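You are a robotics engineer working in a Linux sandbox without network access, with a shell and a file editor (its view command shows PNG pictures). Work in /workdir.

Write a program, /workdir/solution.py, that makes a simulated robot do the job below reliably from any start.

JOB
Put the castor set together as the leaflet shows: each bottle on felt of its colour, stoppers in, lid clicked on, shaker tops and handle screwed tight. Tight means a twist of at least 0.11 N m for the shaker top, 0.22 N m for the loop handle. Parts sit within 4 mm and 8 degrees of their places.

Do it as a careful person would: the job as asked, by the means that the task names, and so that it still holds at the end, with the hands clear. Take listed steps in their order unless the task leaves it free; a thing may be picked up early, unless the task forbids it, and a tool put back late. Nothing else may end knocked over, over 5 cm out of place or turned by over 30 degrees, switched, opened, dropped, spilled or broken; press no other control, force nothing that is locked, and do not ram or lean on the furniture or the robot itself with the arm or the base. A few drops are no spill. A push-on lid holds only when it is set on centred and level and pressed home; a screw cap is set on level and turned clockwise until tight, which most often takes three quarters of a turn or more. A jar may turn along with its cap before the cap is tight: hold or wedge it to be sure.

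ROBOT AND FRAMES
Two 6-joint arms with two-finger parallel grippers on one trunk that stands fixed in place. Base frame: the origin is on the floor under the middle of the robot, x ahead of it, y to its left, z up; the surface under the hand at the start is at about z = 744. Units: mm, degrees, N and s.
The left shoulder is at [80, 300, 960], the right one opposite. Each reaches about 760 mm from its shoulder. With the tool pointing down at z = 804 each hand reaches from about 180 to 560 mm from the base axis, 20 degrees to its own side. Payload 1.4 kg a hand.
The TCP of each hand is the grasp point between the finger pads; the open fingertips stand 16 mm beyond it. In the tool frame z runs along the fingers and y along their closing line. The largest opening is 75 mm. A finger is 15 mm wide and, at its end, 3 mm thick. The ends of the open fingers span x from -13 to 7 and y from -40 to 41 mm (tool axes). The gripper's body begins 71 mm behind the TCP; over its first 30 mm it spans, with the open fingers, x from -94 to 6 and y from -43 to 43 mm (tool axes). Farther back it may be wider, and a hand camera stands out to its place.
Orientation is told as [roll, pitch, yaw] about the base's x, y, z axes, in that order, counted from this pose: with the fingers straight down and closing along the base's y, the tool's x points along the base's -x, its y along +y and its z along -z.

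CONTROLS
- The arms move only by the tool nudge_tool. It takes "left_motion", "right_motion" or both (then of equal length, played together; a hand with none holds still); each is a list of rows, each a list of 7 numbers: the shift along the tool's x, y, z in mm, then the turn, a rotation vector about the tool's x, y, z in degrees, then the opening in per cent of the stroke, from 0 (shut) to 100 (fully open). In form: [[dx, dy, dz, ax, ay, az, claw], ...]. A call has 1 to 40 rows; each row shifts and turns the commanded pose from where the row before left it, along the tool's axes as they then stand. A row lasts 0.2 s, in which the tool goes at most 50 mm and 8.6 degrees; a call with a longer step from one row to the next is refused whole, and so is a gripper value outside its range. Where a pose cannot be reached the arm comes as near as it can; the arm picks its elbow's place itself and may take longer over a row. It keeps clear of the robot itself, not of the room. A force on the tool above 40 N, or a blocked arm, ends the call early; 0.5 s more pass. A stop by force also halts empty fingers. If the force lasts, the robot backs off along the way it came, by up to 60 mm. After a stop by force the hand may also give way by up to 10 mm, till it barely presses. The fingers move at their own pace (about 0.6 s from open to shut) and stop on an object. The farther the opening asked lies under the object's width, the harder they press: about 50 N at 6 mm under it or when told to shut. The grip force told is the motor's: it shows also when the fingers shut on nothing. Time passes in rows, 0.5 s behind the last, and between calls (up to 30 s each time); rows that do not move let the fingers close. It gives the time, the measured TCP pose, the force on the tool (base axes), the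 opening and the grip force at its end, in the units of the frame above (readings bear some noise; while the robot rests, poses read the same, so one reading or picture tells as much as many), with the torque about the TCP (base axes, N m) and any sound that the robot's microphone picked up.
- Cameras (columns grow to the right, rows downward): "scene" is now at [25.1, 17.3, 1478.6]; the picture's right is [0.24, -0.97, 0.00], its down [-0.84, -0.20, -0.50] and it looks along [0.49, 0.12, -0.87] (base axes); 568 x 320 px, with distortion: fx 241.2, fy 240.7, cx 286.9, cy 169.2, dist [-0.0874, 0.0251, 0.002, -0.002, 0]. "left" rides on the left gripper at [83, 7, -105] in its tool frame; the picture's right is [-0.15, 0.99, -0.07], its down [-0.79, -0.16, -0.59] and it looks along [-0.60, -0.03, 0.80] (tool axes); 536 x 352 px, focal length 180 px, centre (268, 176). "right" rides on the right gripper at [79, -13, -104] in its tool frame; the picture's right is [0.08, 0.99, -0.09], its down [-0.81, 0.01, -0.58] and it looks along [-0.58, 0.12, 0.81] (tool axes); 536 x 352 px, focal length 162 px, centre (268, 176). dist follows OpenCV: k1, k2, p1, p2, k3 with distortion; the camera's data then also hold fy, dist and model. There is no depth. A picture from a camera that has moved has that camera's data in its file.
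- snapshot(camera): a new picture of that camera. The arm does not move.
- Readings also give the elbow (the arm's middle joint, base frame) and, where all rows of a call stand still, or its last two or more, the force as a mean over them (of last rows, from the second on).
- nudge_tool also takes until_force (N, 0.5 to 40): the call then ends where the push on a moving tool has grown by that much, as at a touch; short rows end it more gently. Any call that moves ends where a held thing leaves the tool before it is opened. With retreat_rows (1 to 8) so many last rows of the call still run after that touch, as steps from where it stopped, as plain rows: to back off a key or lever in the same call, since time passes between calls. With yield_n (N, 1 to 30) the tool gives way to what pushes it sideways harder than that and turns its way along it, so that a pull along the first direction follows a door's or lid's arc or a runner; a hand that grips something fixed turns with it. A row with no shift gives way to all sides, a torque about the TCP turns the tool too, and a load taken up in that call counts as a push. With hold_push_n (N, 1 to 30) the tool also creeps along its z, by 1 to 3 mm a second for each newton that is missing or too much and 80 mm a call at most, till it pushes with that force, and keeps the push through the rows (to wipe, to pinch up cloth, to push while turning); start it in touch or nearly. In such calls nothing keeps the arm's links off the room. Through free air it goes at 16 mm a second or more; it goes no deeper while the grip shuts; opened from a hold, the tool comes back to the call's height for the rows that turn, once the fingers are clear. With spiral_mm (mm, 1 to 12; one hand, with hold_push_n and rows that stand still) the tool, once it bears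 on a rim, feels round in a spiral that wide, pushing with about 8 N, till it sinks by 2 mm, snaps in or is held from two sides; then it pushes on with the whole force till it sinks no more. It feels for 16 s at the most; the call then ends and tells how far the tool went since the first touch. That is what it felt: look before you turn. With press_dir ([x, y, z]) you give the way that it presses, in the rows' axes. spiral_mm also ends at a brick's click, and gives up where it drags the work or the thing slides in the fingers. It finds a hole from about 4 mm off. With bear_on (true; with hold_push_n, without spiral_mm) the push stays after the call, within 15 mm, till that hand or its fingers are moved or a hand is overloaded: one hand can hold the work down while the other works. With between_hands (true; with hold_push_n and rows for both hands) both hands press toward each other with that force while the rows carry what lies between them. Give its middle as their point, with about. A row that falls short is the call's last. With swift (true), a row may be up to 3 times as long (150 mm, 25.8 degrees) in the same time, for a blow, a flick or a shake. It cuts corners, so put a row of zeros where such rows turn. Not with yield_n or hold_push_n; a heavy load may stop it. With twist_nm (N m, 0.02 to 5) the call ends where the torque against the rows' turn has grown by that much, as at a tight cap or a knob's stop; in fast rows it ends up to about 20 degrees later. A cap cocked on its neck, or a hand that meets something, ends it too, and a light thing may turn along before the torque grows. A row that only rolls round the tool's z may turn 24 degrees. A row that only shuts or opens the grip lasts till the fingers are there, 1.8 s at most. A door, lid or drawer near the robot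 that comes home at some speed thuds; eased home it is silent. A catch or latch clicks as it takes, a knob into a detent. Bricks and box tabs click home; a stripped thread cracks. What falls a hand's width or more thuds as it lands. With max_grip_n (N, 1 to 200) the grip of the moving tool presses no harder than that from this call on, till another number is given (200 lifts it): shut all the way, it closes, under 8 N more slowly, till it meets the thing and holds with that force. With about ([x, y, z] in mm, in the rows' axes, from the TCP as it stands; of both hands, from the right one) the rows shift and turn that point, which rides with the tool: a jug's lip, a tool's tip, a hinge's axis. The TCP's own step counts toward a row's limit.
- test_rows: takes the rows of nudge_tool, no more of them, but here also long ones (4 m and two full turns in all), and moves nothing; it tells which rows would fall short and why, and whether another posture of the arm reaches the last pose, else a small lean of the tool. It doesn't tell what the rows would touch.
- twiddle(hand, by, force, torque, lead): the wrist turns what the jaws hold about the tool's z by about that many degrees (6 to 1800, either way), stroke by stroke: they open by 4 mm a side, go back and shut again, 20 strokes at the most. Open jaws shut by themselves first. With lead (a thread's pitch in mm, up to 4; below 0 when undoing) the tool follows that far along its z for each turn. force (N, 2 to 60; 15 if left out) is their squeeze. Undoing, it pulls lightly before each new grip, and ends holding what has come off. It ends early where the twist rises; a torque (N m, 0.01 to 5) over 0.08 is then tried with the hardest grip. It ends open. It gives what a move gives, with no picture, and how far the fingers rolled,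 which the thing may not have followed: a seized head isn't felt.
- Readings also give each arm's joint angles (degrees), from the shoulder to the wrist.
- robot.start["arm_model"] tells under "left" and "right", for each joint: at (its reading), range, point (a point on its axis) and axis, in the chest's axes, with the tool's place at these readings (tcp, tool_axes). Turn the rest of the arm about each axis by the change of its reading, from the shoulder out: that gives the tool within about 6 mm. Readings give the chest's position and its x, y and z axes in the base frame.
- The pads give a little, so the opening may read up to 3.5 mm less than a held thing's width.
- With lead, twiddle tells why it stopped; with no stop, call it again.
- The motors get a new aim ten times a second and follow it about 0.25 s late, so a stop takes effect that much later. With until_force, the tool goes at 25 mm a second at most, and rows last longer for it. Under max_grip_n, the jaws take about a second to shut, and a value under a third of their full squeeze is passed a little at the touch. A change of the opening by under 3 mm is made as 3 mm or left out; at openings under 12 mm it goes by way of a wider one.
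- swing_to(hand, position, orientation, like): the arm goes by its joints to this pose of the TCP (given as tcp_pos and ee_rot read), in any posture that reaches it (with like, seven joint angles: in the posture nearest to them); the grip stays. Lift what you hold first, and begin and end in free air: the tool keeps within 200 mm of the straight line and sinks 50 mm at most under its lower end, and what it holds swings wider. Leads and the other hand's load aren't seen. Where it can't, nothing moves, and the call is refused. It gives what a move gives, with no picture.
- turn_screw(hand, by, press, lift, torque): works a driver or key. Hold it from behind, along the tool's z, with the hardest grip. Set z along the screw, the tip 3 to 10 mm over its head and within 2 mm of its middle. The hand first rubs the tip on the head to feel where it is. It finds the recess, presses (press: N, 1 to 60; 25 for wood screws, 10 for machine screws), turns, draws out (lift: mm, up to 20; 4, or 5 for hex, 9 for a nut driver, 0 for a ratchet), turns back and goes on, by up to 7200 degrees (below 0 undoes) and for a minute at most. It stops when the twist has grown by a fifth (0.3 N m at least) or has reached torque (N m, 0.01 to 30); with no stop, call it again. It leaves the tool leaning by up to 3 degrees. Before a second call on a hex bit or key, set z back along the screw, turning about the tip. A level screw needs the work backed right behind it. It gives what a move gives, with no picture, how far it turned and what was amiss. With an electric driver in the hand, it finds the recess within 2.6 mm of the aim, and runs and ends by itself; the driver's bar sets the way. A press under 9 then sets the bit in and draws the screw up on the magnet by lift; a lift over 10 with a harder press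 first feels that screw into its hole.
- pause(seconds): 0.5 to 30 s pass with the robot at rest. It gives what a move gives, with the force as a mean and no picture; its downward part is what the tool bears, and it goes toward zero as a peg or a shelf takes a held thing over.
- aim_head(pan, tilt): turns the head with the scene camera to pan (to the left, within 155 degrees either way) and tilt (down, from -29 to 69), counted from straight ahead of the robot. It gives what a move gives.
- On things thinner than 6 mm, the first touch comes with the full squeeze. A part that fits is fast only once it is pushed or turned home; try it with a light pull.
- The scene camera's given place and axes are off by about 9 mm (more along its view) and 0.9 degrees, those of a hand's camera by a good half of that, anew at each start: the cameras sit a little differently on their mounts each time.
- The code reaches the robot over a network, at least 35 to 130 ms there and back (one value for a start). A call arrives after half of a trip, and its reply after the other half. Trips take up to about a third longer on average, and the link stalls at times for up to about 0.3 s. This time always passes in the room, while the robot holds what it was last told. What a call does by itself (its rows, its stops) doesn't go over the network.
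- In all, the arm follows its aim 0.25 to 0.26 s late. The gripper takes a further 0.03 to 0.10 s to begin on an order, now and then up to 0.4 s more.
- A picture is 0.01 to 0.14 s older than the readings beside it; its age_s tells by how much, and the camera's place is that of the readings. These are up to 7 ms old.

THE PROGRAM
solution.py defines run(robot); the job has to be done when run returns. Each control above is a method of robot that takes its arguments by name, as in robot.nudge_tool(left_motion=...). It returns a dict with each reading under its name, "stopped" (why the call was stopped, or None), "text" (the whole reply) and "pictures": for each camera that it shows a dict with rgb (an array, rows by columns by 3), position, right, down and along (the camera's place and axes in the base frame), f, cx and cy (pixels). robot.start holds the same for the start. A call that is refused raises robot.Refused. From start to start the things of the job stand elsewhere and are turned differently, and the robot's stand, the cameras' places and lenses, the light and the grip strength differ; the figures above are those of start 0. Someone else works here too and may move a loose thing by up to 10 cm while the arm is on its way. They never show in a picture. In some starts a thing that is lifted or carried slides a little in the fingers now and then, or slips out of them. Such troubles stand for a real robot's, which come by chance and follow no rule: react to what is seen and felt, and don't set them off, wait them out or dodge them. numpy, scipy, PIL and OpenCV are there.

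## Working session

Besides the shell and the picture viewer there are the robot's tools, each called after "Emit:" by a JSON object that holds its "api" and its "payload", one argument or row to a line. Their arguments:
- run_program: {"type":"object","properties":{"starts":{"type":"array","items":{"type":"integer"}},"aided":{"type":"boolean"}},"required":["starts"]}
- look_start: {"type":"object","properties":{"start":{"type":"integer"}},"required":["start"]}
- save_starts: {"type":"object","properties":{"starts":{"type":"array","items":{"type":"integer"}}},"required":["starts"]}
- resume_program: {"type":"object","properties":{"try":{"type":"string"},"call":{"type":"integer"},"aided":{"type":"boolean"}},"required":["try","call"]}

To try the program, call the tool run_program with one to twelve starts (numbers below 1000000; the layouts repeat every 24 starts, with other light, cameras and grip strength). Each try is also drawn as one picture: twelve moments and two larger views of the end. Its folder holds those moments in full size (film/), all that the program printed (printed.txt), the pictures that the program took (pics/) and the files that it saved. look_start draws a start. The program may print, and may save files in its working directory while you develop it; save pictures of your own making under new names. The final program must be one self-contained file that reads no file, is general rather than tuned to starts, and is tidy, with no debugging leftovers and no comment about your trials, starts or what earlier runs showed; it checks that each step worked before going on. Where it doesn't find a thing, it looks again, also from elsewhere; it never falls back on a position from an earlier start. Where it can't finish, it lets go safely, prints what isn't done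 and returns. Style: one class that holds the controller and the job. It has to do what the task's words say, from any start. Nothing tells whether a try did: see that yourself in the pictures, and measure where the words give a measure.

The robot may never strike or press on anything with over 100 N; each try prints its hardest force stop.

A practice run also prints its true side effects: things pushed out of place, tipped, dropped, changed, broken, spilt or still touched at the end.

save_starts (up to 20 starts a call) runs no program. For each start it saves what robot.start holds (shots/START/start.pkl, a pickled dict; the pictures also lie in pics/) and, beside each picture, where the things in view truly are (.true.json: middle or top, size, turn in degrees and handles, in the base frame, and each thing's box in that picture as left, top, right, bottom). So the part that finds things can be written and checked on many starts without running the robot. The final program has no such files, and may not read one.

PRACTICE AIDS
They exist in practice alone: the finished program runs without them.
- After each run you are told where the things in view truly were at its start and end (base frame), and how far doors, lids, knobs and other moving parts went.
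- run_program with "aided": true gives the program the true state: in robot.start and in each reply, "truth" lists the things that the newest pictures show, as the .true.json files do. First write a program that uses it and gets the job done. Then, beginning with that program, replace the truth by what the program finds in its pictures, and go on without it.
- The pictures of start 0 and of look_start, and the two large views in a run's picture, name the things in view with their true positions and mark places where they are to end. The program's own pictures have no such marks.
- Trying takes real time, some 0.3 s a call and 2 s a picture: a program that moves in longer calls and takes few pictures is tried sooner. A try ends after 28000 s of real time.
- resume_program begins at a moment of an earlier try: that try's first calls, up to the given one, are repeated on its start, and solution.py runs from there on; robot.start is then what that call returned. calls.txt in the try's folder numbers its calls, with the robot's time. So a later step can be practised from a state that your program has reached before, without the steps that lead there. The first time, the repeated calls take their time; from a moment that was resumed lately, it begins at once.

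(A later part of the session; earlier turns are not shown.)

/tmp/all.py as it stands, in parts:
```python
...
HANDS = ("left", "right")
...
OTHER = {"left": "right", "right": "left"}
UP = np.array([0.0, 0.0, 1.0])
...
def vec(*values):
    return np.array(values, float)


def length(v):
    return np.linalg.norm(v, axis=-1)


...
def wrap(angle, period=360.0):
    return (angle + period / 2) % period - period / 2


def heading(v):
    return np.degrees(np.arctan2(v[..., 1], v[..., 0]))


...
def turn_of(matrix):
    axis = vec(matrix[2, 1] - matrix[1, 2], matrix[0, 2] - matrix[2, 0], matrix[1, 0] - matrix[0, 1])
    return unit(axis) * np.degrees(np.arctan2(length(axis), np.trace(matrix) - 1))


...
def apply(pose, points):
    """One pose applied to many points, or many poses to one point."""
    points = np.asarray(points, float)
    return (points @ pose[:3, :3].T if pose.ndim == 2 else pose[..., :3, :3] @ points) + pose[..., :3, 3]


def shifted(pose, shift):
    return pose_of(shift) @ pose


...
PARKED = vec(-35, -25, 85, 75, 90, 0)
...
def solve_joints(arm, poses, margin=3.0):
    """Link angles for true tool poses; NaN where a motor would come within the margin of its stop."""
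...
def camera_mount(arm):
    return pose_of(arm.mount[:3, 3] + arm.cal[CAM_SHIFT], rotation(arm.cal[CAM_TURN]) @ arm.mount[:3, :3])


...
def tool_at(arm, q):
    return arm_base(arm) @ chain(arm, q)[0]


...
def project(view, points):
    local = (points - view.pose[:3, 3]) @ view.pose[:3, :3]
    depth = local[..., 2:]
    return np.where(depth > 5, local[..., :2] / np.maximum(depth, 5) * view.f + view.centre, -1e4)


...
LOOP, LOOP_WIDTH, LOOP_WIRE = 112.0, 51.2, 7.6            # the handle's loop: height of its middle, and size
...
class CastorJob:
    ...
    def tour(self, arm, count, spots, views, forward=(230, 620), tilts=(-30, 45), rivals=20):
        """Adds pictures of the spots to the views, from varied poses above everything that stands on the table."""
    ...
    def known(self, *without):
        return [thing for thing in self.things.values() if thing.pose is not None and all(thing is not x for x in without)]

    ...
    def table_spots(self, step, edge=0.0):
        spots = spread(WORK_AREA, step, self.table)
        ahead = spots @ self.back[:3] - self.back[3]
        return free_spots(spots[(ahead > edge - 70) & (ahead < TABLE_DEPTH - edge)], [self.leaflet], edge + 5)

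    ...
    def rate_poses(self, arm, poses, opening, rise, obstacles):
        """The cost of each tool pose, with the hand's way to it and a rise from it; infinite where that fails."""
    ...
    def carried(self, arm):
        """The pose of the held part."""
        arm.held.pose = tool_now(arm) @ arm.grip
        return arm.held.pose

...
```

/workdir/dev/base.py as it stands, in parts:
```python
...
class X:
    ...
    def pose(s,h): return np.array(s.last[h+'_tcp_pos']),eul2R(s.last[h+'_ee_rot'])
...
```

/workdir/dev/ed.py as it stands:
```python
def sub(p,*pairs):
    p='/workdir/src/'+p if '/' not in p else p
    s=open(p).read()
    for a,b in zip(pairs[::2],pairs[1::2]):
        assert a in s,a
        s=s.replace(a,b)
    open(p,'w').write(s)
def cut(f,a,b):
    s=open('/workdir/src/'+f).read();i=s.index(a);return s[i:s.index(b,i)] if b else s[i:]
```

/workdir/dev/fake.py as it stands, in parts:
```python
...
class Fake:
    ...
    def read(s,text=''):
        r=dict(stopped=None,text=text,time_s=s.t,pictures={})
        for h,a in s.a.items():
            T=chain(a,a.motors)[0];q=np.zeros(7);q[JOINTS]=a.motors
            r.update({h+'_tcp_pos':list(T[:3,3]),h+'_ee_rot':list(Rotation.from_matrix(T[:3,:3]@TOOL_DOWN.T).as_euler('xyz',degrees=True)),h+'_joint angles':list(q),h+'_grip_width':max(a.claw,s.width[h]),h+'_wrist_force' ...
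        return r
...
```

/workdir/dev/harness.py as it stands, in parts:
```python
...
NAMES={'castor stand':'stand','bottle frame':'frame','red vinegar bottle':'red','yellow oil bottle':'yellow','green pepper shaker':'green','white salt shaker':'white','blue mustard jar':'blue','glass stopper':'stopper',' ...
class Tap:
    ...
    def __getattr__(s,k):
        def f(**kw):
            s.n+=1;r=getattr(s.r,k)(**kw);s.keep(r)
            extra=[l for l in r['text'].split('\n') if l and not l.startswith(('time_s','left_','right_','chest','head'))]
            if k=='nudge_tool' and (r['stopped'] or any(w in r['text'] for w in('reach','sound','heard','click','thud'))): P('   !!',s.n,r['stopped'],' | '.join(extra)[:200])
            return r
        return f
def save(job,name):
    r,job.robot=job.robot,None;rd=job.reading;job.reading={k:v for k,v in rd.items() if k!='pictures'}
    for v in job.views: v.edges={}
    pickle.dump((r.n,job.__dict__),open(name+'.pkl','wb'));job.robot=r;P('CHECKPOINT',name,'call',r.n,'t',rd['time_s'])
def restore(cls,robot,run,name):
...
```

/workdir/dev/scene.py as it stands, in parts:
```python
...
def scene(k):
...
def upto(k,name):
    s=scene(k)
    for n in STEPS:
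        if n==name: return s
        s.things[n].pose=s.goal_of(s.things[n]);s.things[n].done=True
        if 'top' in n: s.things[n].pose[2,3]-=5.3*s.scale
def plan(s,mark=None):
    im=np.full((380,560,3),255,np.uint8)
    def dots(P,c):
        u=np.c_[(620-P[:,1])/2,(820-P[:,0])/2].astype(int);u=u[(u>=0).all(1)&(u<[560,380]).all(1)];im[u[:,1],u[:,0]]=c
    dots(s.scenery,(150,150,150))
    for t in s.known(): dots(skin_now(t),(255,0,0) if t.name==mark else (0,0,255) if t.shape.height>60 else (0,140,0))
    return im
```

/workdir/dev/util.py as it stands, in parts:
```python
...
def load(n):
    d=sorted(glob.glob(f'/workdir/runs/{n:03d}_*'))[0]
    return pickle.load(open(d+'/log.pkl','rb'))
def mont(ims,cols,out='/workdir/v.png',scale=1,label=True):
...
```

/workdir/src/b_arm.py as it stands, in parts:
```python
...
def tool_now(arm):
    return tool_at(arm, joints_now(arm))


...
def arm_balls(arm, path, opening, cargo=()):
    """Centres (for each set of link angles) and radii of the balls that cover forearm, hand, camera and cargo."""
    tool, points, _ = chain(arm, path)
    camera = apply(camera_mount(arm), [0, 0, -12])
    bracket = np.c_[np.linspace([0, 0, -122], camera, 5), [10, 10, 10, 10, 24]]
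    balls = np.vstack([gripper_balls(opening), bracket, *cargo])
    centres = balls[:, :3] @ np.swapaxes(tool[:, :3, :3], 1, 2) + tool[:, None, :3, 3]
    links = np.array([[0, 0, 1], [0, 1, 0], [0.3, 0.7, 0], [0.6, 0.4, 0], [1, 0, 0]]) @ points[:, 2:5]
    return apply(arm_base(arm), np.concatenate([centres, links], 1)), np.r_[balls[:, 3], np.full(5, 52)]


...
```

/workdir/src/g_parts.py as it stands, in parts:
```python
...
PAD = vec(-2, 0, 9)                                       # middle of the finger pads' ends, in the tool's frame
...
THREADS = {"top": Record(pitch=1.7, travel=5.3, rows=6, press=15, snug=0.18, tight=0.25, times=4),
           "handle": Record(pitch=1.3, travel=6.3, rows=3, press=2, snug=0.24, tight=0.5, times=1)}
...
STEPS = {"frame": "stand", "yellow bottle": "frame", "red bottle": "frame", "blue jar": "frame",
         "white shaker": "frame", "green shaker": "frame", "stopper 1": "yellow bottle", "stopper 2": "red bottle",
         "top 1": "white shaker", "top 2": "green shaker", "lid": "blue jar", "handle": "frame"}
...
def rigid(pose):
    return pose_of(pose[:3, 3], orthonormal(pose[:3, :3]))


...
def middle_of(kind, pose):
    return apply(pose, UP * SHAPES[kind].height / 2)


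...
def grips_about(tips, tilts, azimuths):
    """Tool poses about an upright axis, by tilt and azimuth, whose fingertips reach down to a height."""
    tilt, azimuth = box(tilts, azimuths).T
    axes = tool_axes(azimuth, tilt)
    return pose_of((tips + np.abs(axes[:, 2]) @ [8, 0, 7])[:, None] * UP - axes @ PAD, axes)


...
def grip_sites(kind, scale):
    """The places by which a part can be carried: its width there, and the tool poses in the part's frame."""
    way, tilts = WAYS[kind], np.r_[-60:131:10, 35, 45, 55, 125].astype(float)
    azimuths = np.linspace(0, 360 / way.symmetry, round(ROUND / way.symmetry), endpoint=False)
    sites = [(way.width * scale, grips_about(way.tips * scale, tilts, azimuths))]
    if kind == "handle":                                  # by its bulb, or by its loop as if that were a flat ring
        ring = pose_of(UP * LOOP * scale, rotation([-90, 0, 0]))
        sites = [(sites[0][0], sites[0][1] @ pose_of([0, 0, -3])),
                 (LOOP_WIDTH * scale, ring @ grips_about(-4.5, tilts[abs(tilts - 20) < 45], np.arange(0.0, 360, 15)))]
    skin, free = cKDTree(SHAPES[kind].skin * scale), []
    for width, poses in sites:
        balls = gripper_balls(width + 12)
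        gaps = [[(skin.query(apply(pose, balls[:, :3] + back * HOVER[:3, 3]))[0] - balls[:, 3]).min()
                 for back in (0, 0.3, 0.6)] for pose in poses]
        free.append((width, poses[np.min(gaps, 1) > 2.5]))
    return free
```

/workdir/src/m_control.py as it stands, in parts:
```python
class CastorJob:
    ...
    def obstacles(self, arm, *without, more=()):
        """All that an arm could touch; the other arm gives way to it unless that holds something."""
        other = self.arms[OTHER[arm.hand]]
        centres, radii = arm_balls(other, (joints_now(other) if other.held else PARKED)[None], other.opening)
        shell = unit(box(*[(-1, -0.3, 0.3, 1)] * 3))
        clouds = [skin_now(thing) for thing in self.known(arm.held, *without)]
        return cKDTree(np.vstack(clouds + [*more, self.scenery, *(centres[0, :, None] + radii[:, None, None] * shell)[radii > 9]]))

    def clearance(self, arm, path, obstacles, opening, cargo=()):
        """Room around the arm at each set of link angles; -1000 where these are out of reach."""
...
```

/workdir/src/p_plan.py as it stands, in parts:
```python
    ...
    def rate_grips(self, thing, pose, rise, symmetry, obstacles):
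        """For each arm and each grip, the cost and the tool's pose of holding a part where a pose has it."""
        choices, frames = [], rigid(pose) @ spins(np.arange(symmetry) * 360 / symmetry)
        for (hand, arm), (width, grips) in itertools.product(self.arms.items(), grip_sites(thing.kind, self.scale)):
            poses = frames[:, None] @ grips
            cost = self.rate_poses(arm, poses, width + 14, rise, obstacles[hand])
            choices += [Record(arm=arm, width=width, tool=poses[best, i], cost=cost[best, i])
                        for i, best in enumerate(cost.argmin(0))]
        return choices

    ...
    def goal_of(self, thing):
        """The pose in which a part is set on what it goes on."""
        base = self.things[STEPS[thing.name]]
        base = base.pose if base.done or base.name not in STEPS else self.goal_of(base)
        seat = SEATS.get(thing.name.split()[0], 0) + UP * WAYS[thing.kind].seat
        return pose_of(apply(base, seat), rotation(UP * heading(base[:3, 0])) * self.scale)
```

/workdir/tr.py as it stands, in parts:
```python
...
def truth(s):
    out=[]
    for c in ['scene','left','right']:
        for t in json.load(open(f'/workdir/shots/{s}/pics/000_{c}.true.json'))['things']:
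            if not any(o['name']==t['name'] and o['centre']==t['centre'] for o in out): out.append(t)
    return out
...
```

```bash
cd /workdir/dev; export OPENBLAS_NUM_THREADS=1; cat > t.py <<'E'
from scene import *
s=upto(1,'handle');t=s.things['handle'];a=s.arms['right'];c=apply(t.pose,UP*LOOP);print(c-UP*s.table,length((c-a.points[0])[:2]),s.table,a.mount[:3,3],a.cal[:6])
w,G=grip_sites('handle',s.scale)[1];P=rigid(t.pose)@G;q=solve_joints(a,P,3);ok=~np.isnan(q[:,0]);print(len(G),ok.sum())
ob=s.obstacles(a,t);h=heading(c-a.points[0])
for ti in range(35,65,3):
    T=shifted(grips_about(-4.5,[ti],[h]),c);q=solve_joints(a,T,-9);print(ti,q[0].round(),s.clearance(a,q,ob,w+14),s.rate_poses(a,T,w+14,25,ob))
print(s.robot.start['arm_model']['right']['range'])
E
python3 t.py
```

```text
[ 745.89 -260.21    9.6 ] 687.0343736048388 746.0 [  78.08   -4.31 -103.26] [0. 0. 0. 0. 0. 0.]
198 1
35 [nan nan nan nan nan nan] [-1000.] [inf]
38 [nan nan nan nan nan nan] [-1000.] [inf]
41 [nan nan nan nan nan nan] [-1000.] [inf]
44 [nan nan nan nan nan nan] [-1000.] [inf]
47 [ 3. 84. 26. 23. 90. -0.] [9.93] [inf]
50 [ 3. 78. 40. 12. 90. -0.] [7.66] [7.96]
53 [ 3. 75. 48.  4. 90. -0.] [-0.2] [inf]
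56 [ 3. 73. 54. -3. 90. -0.] [-8.1] [inf]
59 [  3.  72.  59. -10.  90.  -0.] [-16.01] [inf]
62 [  3.  71.  63. -17.  90.  -0.] [-23.92] [inf]
[[-148.0, 173.0], [-88.0, 118.0], [0.0, 0.0], [2.0, 175.0], [-88.0, 88.0], [2.0, 178.0], [-118.0, 118.0]]
```

```bash
cd /workdir/dev; export OPENBLAS_NUM_THREADS=1; cat > t.py <<'E'
from scene import *
for k in (1,25,9,33): print(k,[(x['centre'],x['yaw']) for x in truth(k) if x['name'] in('loop handle','castor stand','red vinegar bottle')])
far=sorted([(round(min(length(vec(*x['centre'][:2])-[80,y]) for y in(300,-300))),k,NAMES[x['name']]) for k in range(24) for x in truth(k) if x['name'] in NAMES],reverse=True);print(far[:14])
print(np.array([Fake(k).a[h].mount[:3,3] for k in (1,25,0,24,2,26) for h in HANDS]).round().T)
best=[]
for k in (2,10,15):
    s=sv(k)
    for v in s.views:
        if not v.arm: continue
        o=s.arms[OTHER[v.arm.hand]];C=tool_at(o,PARKED)@camera_mount(o);u=project(v,C[:3,3])
        if (u>15).all() and (u<[520,336]).all(): best.append((length(C[:3,3]-v.pose[:3,3]),v,C))
print(len(best))
ims=[]
for f in ('026_start0/film/02_817s.png','026_start0/film/01_771s.png','026_start0/film/07_1125s.png'):
    im=cv2.imread('/workdir/runs/'+f)[...,::-1];print(im.shape)
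    x,y={'02':(60,100),'01':(170,90),'07':(230,140)}[f[16:18]];ims.append((255*(cv2.resize(im[y:y+100,x:x+100],None,fx=4,fy=4,interpolation=cv2.INTER_CUBIC)/255)**.6).astype(np.uint8))
mont(ims,3)
E
python3 t.py
```

```text
1 [([584.0, -10.0, 790.0], -17.0), ([729.0, 247.0, 801.0], 9.0), ([738.0, -215.0, 757.0], 11.0)]
25 [([584.0, -9.0, 790.0], -17.0), ([728.0, 247.0, 801.0], 9.0), ([738.0, -215.0, 757.0], 11.0)]
9 [([524.0, 71.0, 784.0], -99.0), ([670.0, 371.0, 795.0], 84.0), ([628.0, -316.0, 752.0], -32.0)]
33 [([524.0, 71.0, 784.0], -99.0), ([669.0, 371.0, 795.0], 84.0), ([628.0, -316.0, 752.0], -31.0)]
[(711, 15, 'green'), (679, 18, 'green'), (665, 20, 'yellow'), (663, 1, 'handle'), (653, 20, 'top'), (651, 1, 'red'), (650, 16, 'handle'), (648, 20, 'stopper'), (644, 10, 'stopper'), (644, 9, 'stopper'), (640, 15, 'lid'), (631, 12, 'white'), (628, 12, 'red'), (628, 9, 'stopper')]
[[  79.   78.   85.   79.   83.   79.   87.   84.   79.   84.   80.   80.]
 [   3.   -4.   10.   -7.    8.  -14.   10.   -5.   12.   -8.    4.   -6.]
 [-102. -103. -106. -103. -105. -104. -105. -102. -101. -102. -101. -101.]]
3
(400, 640, 3)
(400, 640, 3)
(400, 640, 3)
```

View /workdir/v.png

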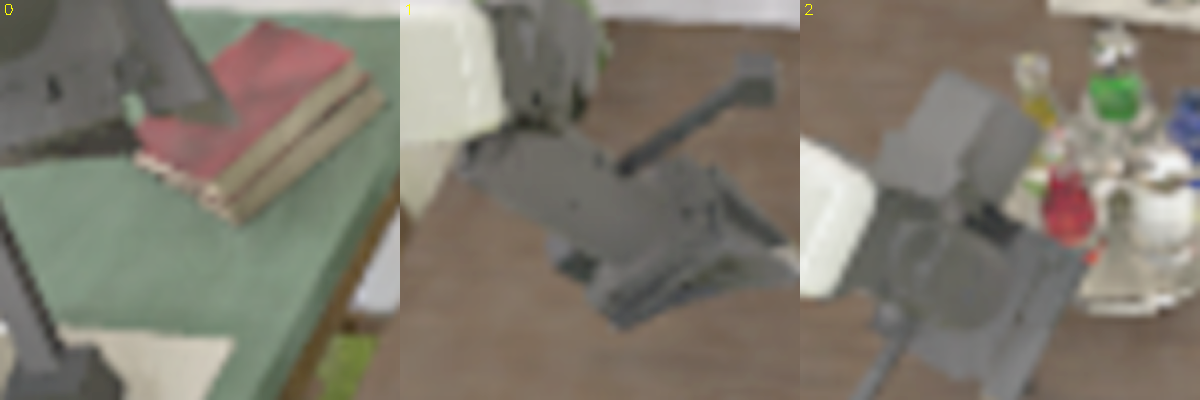

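```bash
cd /workdir/dev; export OPENBLAS_NUM_THREADS=1; cat > t.py <<'E'
from ed import *
sub('b_arm.py','[10, 10, 10, 10, 24]','[10, 10, 10, 10, 21]')
sub('g_parts.py','np.r_[-60:131:10, 35, 45, 55, 125].astype(float)','np.r_[-60:131:10, 35, 44, 47, 53, 56, 125].astype(float)',
'''its width there, and the tool poses in the part's frame."""''','''its width there, a cost, and the tool poses in the part's frame."""''',
'[(way.width * scale, grips','[(way.width * scale, 0, grips','[(sites[0][0], sites[0][1] @','[(sites[0][0], 0, sites[0][2] @','(LOOP_WIDTH * scale, ring','(LOOP_WIDTH * scale, 8, ring',
'for width, poses in sites:','for width, cost, poses in sites:','free.append((width, poses[','free.append((width, cost, poses[')
sub('p_plan.py','(width, grips) in','(width, risk, grips) in','cost = self.rate_poses(arm, poses, width + 14, rise, obstacles[hand])','cost = risk + self.rate_poses(arm, poses, width + 14, rise, obstacles[hand])')
E
python3 t.py; cat > dev2.py <<'E'
FITS=[];_refine=refine
def refine(views,kind,*a,**k):
    f=_refine(views,kind,*a,**k);FITS[:]=[f];return f
_print=print
def P(*a):
    _print(*[np.round(x,1) if isinstance(x,(np.ndarray,float,list)) else x for x in a],file=open('log.txt','a'))
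def print(*a): P('PRINT',*a,JOB[0].robot.n if JOB else '');_print(*a)
JOB=[]
def tilt(P): return round(np.degrees(np.arctan2(-P[2,0],-P[2,2])))
class Dev(CastorJob):
    def look(s,arm):
        v=super().look(arm);JOB[:]=[s]
        if s.known():
            for x in s.robot.truth:
                c=[t for t in s.known() if t.name.split()[0]==NAMES.get(x['name'])];d=min([length(middle_of(t.kind,t.pose)[:2]-x['centre'][:2]) for t in c]+[999])
                if 22<d<999 and not any(t is a.held for t in c for a in s.arms.values()) and x['centre'] not in s.__dict__.setdefault('told',[]): s.told.append(x['centre']);P('TRUTH off',x['name'],round(d),x['centre'],x['tilt'],'call',s.robot.n)
            if not s.views: pickle.dump(Record(n=s.robot.n,rgb=cv2.imencode('.png',v.rgb)[1],pose=v.pose,tool=v.tool,f=v.f,centre=v.centre,opening=arm.opening,hand=arm.hand,held=arm.held and arm.held.name,grip=arm.grip,poses={k:t.pose for k,t in s.things.items()},truth=s.robot.truth),open('views.pkl','ab'))
        return v
    def tr(s,t,pose=None):
        pose=t.pose if pose is None else pose;c=[x for x in s.robot.truth if NAMES.get(x['name'])==t.name.split()[0]]
        if not c or pose is None: return ''
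        m=middle_of(t.kind,pose);x=min(c,key=lambda x:length(m-x['centre']));return f"e-t {np.round(m-x['centre'],1)} t{x['tilt']} y{x['yaw']:.0f}"
    def F(s,a): return np.array(s.reading[a.hand+'_wrist_force'])
    def take_stock(s):
        super().take_stock();P('stock',s.scale*100,s.table,repr([t.name for t in s.things.values() if t.pose is None]))
    def advance(s,t):
        save(s,'c%d'%s.robot.n,t.name.upper());super().advance(t)
        if t.done: P('  =>',(t.pose-s.goal_of(t))[:3,3],s.tr(t))
    def refit(s,views,t,*a,**k):
        r=super().refit(views,t,*a,**k);f=FITS[-1];P('  fit' if r else 'LOST',s.robot.n,t.name,len(views),f.step[:6 if t.kind in('frame','stand','handle') else 3],int(100*f.score),int(100*(f.latest or 0)),s.tr(t,f.pose));return r
    def check_grip(s,a,v):
        g=a.grip;super().check_grip(a,v);P('  held' if g is a.grip else 'MOVED %s %s'%((a.grip-g)[:3,3].round(1),turn_of(rigid(a.grip)[:3,:3]@rigid(g)[:3,:3].T).round()),s.robot.n,a.opening,s.tr(a.held,s.carried(a)))
    def plan_carry(s,t,g,*a):
        r=super().plan_carry(t,g,*a);P(' plan' if r[2] is g else 'STAGE %s %s'%(t.name,r[2][:2,3]),r[0].arm.hand,tilt(r[0].tool),tilt(r[1].tool),r[0].width,'cost',r[0].cost,r[1].cost);return r
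    def settle(s,*a,**k): s.err=super().settle(*a,**k);return s.err
    def drive(s,a,*k,**kw):
        r=super().drive(a,*k,**kw)
        if getattr(s,'T',None) is not None: s.trace.append('%.0f,%.0f,%.1f:%.0f'%(*(apply(tool_now(a),PAD)-apply(s.T,PAD)),s.F(a)[2]))
        return r
    def press(s,a,T,F):
        s.T=T;s.trace=[];r=super().press(a,T,F);s.T=None;P('  press',s.robot.n,s.err[:3],*s.trace,a.opening);return r
    def search(s,t): super().search(t);P('FOUND',t.name,s.tr(t),s.robot.n)
    def start_thread(s,a,t):
        h=heading(tool_now(a)[:3,1]);r=super().start_thread(a,t);P('  thread' if r else 'LOOSE',round(wrap(h-heading(tool_now(a)[:3,1])-100)+100),s.tr(t,s.carried(a)));return r
    def stroke(s,a,t,turn,press):
        ti=tilt(tool_now(a));w=super().stroke(a,t,turn,press);x=s.tru(t);b=s.tru(s.things[STEPS[t.name] if t.kind=='top' else 'stand'])
        P('  stroke',s.robot.n,a.hand[0],ti,round(turn),press,'o%.0f'%a.opening,*(100*w[1:]).astype(int),'rel',round(wrap(x['yaw']-b['yaw'])),s.tr(t));return w
    def tru(s,t):
        c=[x for x in s.robot.truth if NAMES.get(x['name'])==t.name.split()[0]];return min(c,key=lambda x:length(middle_of(t.kind,t.pose)-x['centre'])) if c else dict(yaw=0,centre=[0,0,0],tilt=0)
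def run(robot): main(robot)
E
cat > full.py <<'E'
def main(robot): Dev(Tap(robot)).run()
E
python3 - <<'E'
from ed import *
sub('/workdir/dev/harness.py',"def save(job,name):","def save(job,name,tag=''):","P('CHECKPOINT',name,'call',r.n,'t',rd['time_s'])","P('#',tag,name,'t',round(rd['time_s']))","P('   !!',s.n,r['stopped'],' | '.join(extra)[:200])","P('!!',s.n,' | '.join(dict.fromkeys(l for l in extra if not l.startswith(('left joints','right joints','stops so'))))[:130])")
E
cat > smoke.py <<'E'
from scene import *
import lib
os.makedirs('/tmp/sm',exist_ok=True);os.chdir('/tmp/sm');open('log.txt','w')
exec(open('/workdir/dev/harness.py').read()+open('/workdir/dev/dev2.py').read()+open(f'/workdir/dev/full.py').read(),lib.__dict__)
k=int(sys.argv[1]);D=lib.Dev;R=np.random.default_rng(k);pl=float(sys.argv[2])
def survey(s):
    r=s.robot;s.__dict__.update(scene(k).__dict__);s.robot=r
    for a in s.arms.values(): s.tour(a,2,s.table_spots(30),[])
D.survey=survey;D.take_stock=lambda s:0
lib.fit_shape=lambda v,sh,pose,*a,**k:Record(pose=pose,step=np.zeros(7),score=.5,count=100)
lib.support=lambda *a:.5 if R.uniform()>pl else .01
def hook(n,f): o=getattr(D,n);setattr(D,n,lambda *a,**k:f(o,*a,**k))
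def grasp(o,s,arm,t,T,w,*a): s.robot.r.width[arm.hand]=w;return o(s,arm,t,T,w,*a)
c=itertools.count()
def probe(o,s,arm,T,d,F): o(s,arm,T,d,F);s.sounds+='heard: snap'*(R.uniform()>.5);return d*(next(c)%2==0) if arm.held.kind in THREADS else 0
def press(o,s,a,T,F): r=o(s,a,T,F);s.sounds+='heard: snap'*(F>25);return r
hook('grasp',grasp);hook('probe',probe);hook('press',press);hook('start_thread',lambda o,*a:o(*a) or True);hook('stroke',lambda o,*a:o(*a)+(R.uniform()>.5))
t0=time.time();F=Fake(k);lib.main(F);print('real',time.time()-t0,'sim',F.t,'calls',F.n)
E
python3 a34.py 0 1 25 8 16 15 & timeout 550 python3 smoke.py 9 0.1; wait
```

```text
Trying again: the red bottle is not where it was.
Trying again: the red bottle is not where it was.
Trying again: the stopper 2 is not where it was.
Trying again: the white shaker is not where it was.
Trying again: the green shaker is not where it was.
Trying again: the handle is not where it was.
The castor set is assembled.
real 130.5449845790863 sim 1323.900000000122 calls 634
1 599 t:l30[r50 127] t:r44[r50 75] h:FAIL[r70 67][r60 82] 36
25 599 t:l30[r50 127] t:r44[r60 82] h:FAIL[r70 67][r60 82] 33
8 496 h:r42/-50[r50 75][r40 82] 61
16 381 h:l49!14/-43o(15)[l30 112][l30 90] 49
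15 527 t:l20[l40 142] h:r-20!14/70[l40 97][r60 112] 56
```

```bash
cd /workdir/dev; export OPENBLAS_NUM_THREADS=1; cat > t.py <<'E'
from scene import *
for r in('030','026'):
    a=job(r+'_start0','fail').arms['left'];print(a.lags[12],a.lag_doubt[12,12]**.5,job(r+'_start0','fail').reading['left_grip_force'])
s=sv(1);d=pickle.load(open(f'/workdir/dev/sv/d1.pkl','rb'));s.things=d['things'];s.scenery=d['scenery']
mont([plan(s,'handle')],1)
E
python3 t.py
```

```text
1.3755708450537183 0.10660288870477815 49.9
1.3554036103514495 0.10661692757076034 49.4
```

View /workdir/v.png

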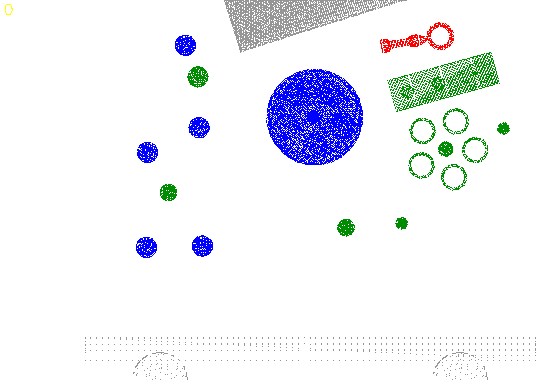

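```bash
cd /workdir && ls src dev && wc -l src/*.py && cat mk.sh && cat dev/full.py dev/dev2.py dev/harness.py
```

```text
dev:
H.pkl
a1.py
a10.py
a11.py
a12.py
a13.py
a14.py
a15.py
a16.py
a17.py
a18.py
a19.py
a2.py
a20.py
a21.py
a22.py
a23.py
a24.py
a25.py
a26.py
a27.py
a28.py
a29.py
a3.py
a30.py
a31.py
a32.py
a33.py
a34.py
a35.py
a4.py
a5.py
a6.py
a7.py
a8.py
a9.py
base.py
dev2.py
devhead.py
e1.py
e10.py
e11.py
e12.py
e13.py
e14.py
e15.py
e15s.py
e16.py
e16s.py
e2.py
e3.py
e4.py
e5.py
e6.py
e7.py
e8.py
e9.py
ed.py
fake.py
full.py
harness.py
lib.py
scene.py
sfm.py
sfm6.pkl
smoke.py
sv
t.py
util.py
v10b.pkl
v6.pkl

src:
a_geom.py
b_arm.py
c_cam.py
d_shapes.py
e_fit.py
f_find.py
g_parts.py
m_control.py
n_survey.py
p_plan.py
q_hand.py
r_fasten.py
s_job.py
z_run.py
  116 src/a_geom.py
  247 src/b_arm.py
  208 src/c_cam.py
  108 src/d_shapes.py
  161 src/e_fit.py
  145 src/f_find.py
   92 src/g_parts.py
  225 src/m_control.py
  219 src/n_survey.py
  108 src/p_plan.py
  151 src/q_hand.py
   76 src/r_fasten.py
   82 src/s_job.py
    3 src/z_run.py
 1941 total
#!/bin/bash
cd /workdir; if [ -z "$1" ]; then cat src/[a-z]_*.py > solution.py; else cat src/[a-y]_*.py dev/harness.py dev/dev2.py dev/$1.py > solution.py; fi; python3 -m py_compile solution.py && wc -l solution.py
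def main(robot): Dev(Tap(robot)).run()
FITS=[];_refine=refine
def refine(views,kind,*a,**k):
    f=_refine(views,kind,*a,**k);FITS[:]=[f];return f
_print=print
def P(*a):
    _print(*[np.round(x,1) if isinstance(x,(np.ndarray,float,list)) else x for x in a],file=open('log.txt','a'))
def print(*a): P('PRINT',*a,JOB[0].robot.n if JOB else '');_print(*a)
JOB=[]
def tilt(P): return round(np.degrees(np.arctan2(-P[2,0],-P[2,2])))
class Dev(CastorJob):
    def look(s,arm):
        v=super().look(arm);JOB[:]=[s]
        if s.known():
            for x in s.robot.truth:
                c=[t for t in s.known() if t.name.split()[0]==NAMES.get(x['name'])];d=min([length(middle_of(t.kind,t.pose)[:2]-x['centre'][:2]) for t in c]+[999])
                if 22<d<999 and not any(t is a.held for t in c for a in s.arms.values()) and x['centre'] not in s.__dict__.setdefault('told',[]): s.told.append(x['centre']);P('TRUTH off',x['name'],round(d),x['centre'],x['tilt'],'call',s.robot.n)
            if not s.views: pickle.dump(Record(n=s.robot.n,rgb=cv2.imencode('.png',v.rgb)[1],pose=v.pose,tool=v.tool,f=v.f,centre=v.centre,opening=arm.opening,hand=arm.hand,held=arm.held and arm.held.name,grip=arm.grip,poses={k:t.pose for k,t in s.things.items()},truth=s.robot.truth),open('views.pkl','ab'))
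        return v
    def tr(s,t,pose=None):
        pose=t.pose if pose is None else pose;c=[x for x in s.robot.truth if NAMES.get(x['name'])==t.name.split()[0]]
        if not c or pose is None: return ''
        m=middle_of(t.kind,pose);x=min(c,key=lambda x:length(m-x['centre']));return f"e-t {np.round(m-x['centre'],1)} t{x['tilt']} y{x['yaw']:.0f}"
    def F(s,a): return np.array(s.reading[a.hand+'_wrist_force'])
    def take_stock(s):
        super().take_stock();P('stock',s.scale*100,s.table,repr([t.name for t in s.things.values() if t.pose is None]))
    def advance(s,t):
        save(s,'c%d'%s.robot.n,t.name.upper());super().advance(t)
        if t.done: P('  =>',(t.pose-s.goal_of(t))[:3,3],s.tr(t))
    def refit(s,views,t,*a,**k):
        r=super().refit(views,t,*a,**k);f=FITS[-1];P('  fit' if r else 'LOST',s.robot.n,t.name,len(views),f.step[:6 if t.kind in('frame','stand','handle') else 3],int(100*f.score),int(100*(f.latest or 0)),s.tr(t,f.pose));return r
    def check_grip(s,a,v):
        g=a.grip;super().check_grip(a,v);P('  held' if g is a.grip else 'MOVED %s %s'%((a.grip-g)[:3,3].round(1),turn_of(rigid(a.grip)[:3,:3]@rigid(g)[:3,:3].T).round()),s.robot.n,a.opening,s.tr(a.held,s.carried(a)))
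    def plan_carry(s,t,g,*a):
        r=super().plan_carry(t,g,*a);P(' plan' if r[2] is g else 'STAGE %s %s'%(t.name,r[2][:2,3]),r[0].arm.hand,tilt(r[0].tool),tilt(r[1].tool),r[0].width,'cost',r[0].cost,r[1].cost);return r
    def settle(s,*a,**k): s.err=super().settle(*a,**k);return s.err
    def drive(s,a,*k,**kw):
        r=super().drive(a,*k,**kw)
        if getattr(s,'T',None) is not None: s.trace.append('%.0f,%.0f,%.1f:%.0f'%(*(apply(tool_now(a),PAD)-apply(s.T,PAD)),s.F(a)[2]))
        return r
    def press(s,a,T,F):
        s.T=T;s.trace=[];r=super().press(a,T,F);s.T=None;P('  press',s.robot.n,s.err[:3],*s.trace,a.opening);return r
    def search(s,t): super().search(t);P('FOUND',t.name,s.tr(t),s.robot.n)
    def start_thread(s,a,t):
        h=heading(tool_now(a)[:3,1]);r=super().start_thread(a,t);P('  thread' if r else 'LOOSE',round(wrap(h-heading(tool_now(a)[:3,1])-100)+100),s.tr(t,s.carried(a)));return r
    def stroke(s,a,t,turn,press):
        ti=tilt(tool_now(a));w=super().stroke(a,t,turn,press);x=s.tru(t);b=s.tru(s.things[STEPS[t.name] if t.kind=='top' else 'stand'])
        P('  stroke',s.robot.n,a.hand[0],ti,round(turn),press,'o%.0f'%a.opening,*(100*w[1:]).astype(int),'rel',round(wrap(x['yaw']-b['yaw'])),s.tr(t));return w
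    def tru(s,t):
        c=[x for x in s.robot.truth if NAMES.get(x['name'])==t.name.split()[0]];return min(c,key=lambda x:length(middle_of(t.kind,t.pose)-x['centre'])) if c else dict(yaw=0,centre=[0,0,0],tilt=0)
def run(robot): main(robot)


import pickle,time,os,glob,traceback,sys
np.set_printoptions(suppress=True,linewidth=200,precision=1)
NAMES={'castor stand':'stand','bottle frame':'frame','red vinegar bottle':'red','yellow oil bottle':'yellow','green pepper shaker':'green','white salt shaker':'white','blue mustard jar':'blue','glass stopper':'stopper','shaker top':'top','mustard lid':'lid','loop handle':'handle','stopper holder':'holder'}
class Tap:
    def __init__(s,robot,n=0): s.r=robot;s.n=n;s.start=robot.start;s.Refused=robot.Refused;s.truth=[];s.keep(robot.start)
    def keep(s,r):
        t=r.get('truth')
        if t: s.truth=t['things'] if isinstance(t,dict) else t
    def __getattr__(s,k):
        def f(**kw):
            s.n+=1;r=getattr(s.r,k)(**kw);s.keep(r)
            extra=[l for l in r['text'].split('\n') if l and not l.startswith(('time_s','left_','right_','chest','head'))]
            if k=='nudge_tool' and (r['stopped'] or any(w in r['text'] for w in('reach','sound','heard','click','thud'))): P('!!',s.n,' | '.join(dict.fromkeys(l for l in extra if not l.startswith(('left joints','right joints','stops so'))))[:130])
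            return r
        return f
def save(job,name,tag=''):
    r,job.robot=job.robot,None;rd=job.reading;job.reading={k:v for k,v in rd.items() if k!='pictures'}
    for v in job.views: v.edges={}
    pickle.dump((r.n,job.__dict__),open(name+'.pkl','wb'));job.robot=r;P('#',tag,name,'t',round(rd['time_s']))
def restore(cls,robot,run,name):
    n,d=pickle.load(open(f'/workdir/runs/{run}/{name}.pkl','rb'))
    job=cls.__new__(cls);job.__dict__=d;job.robot=Tap(robot,n)
    for a in job.arms.values():
        if not hasattr(a,'lags'): a.way=np.ones(6);a.lags=np.r_[FRICTION, np.zeros(7)];a.lag_doubt=np.diag(np.r_[np.full(12, 0.2 ** 2), 0])
    return job
```

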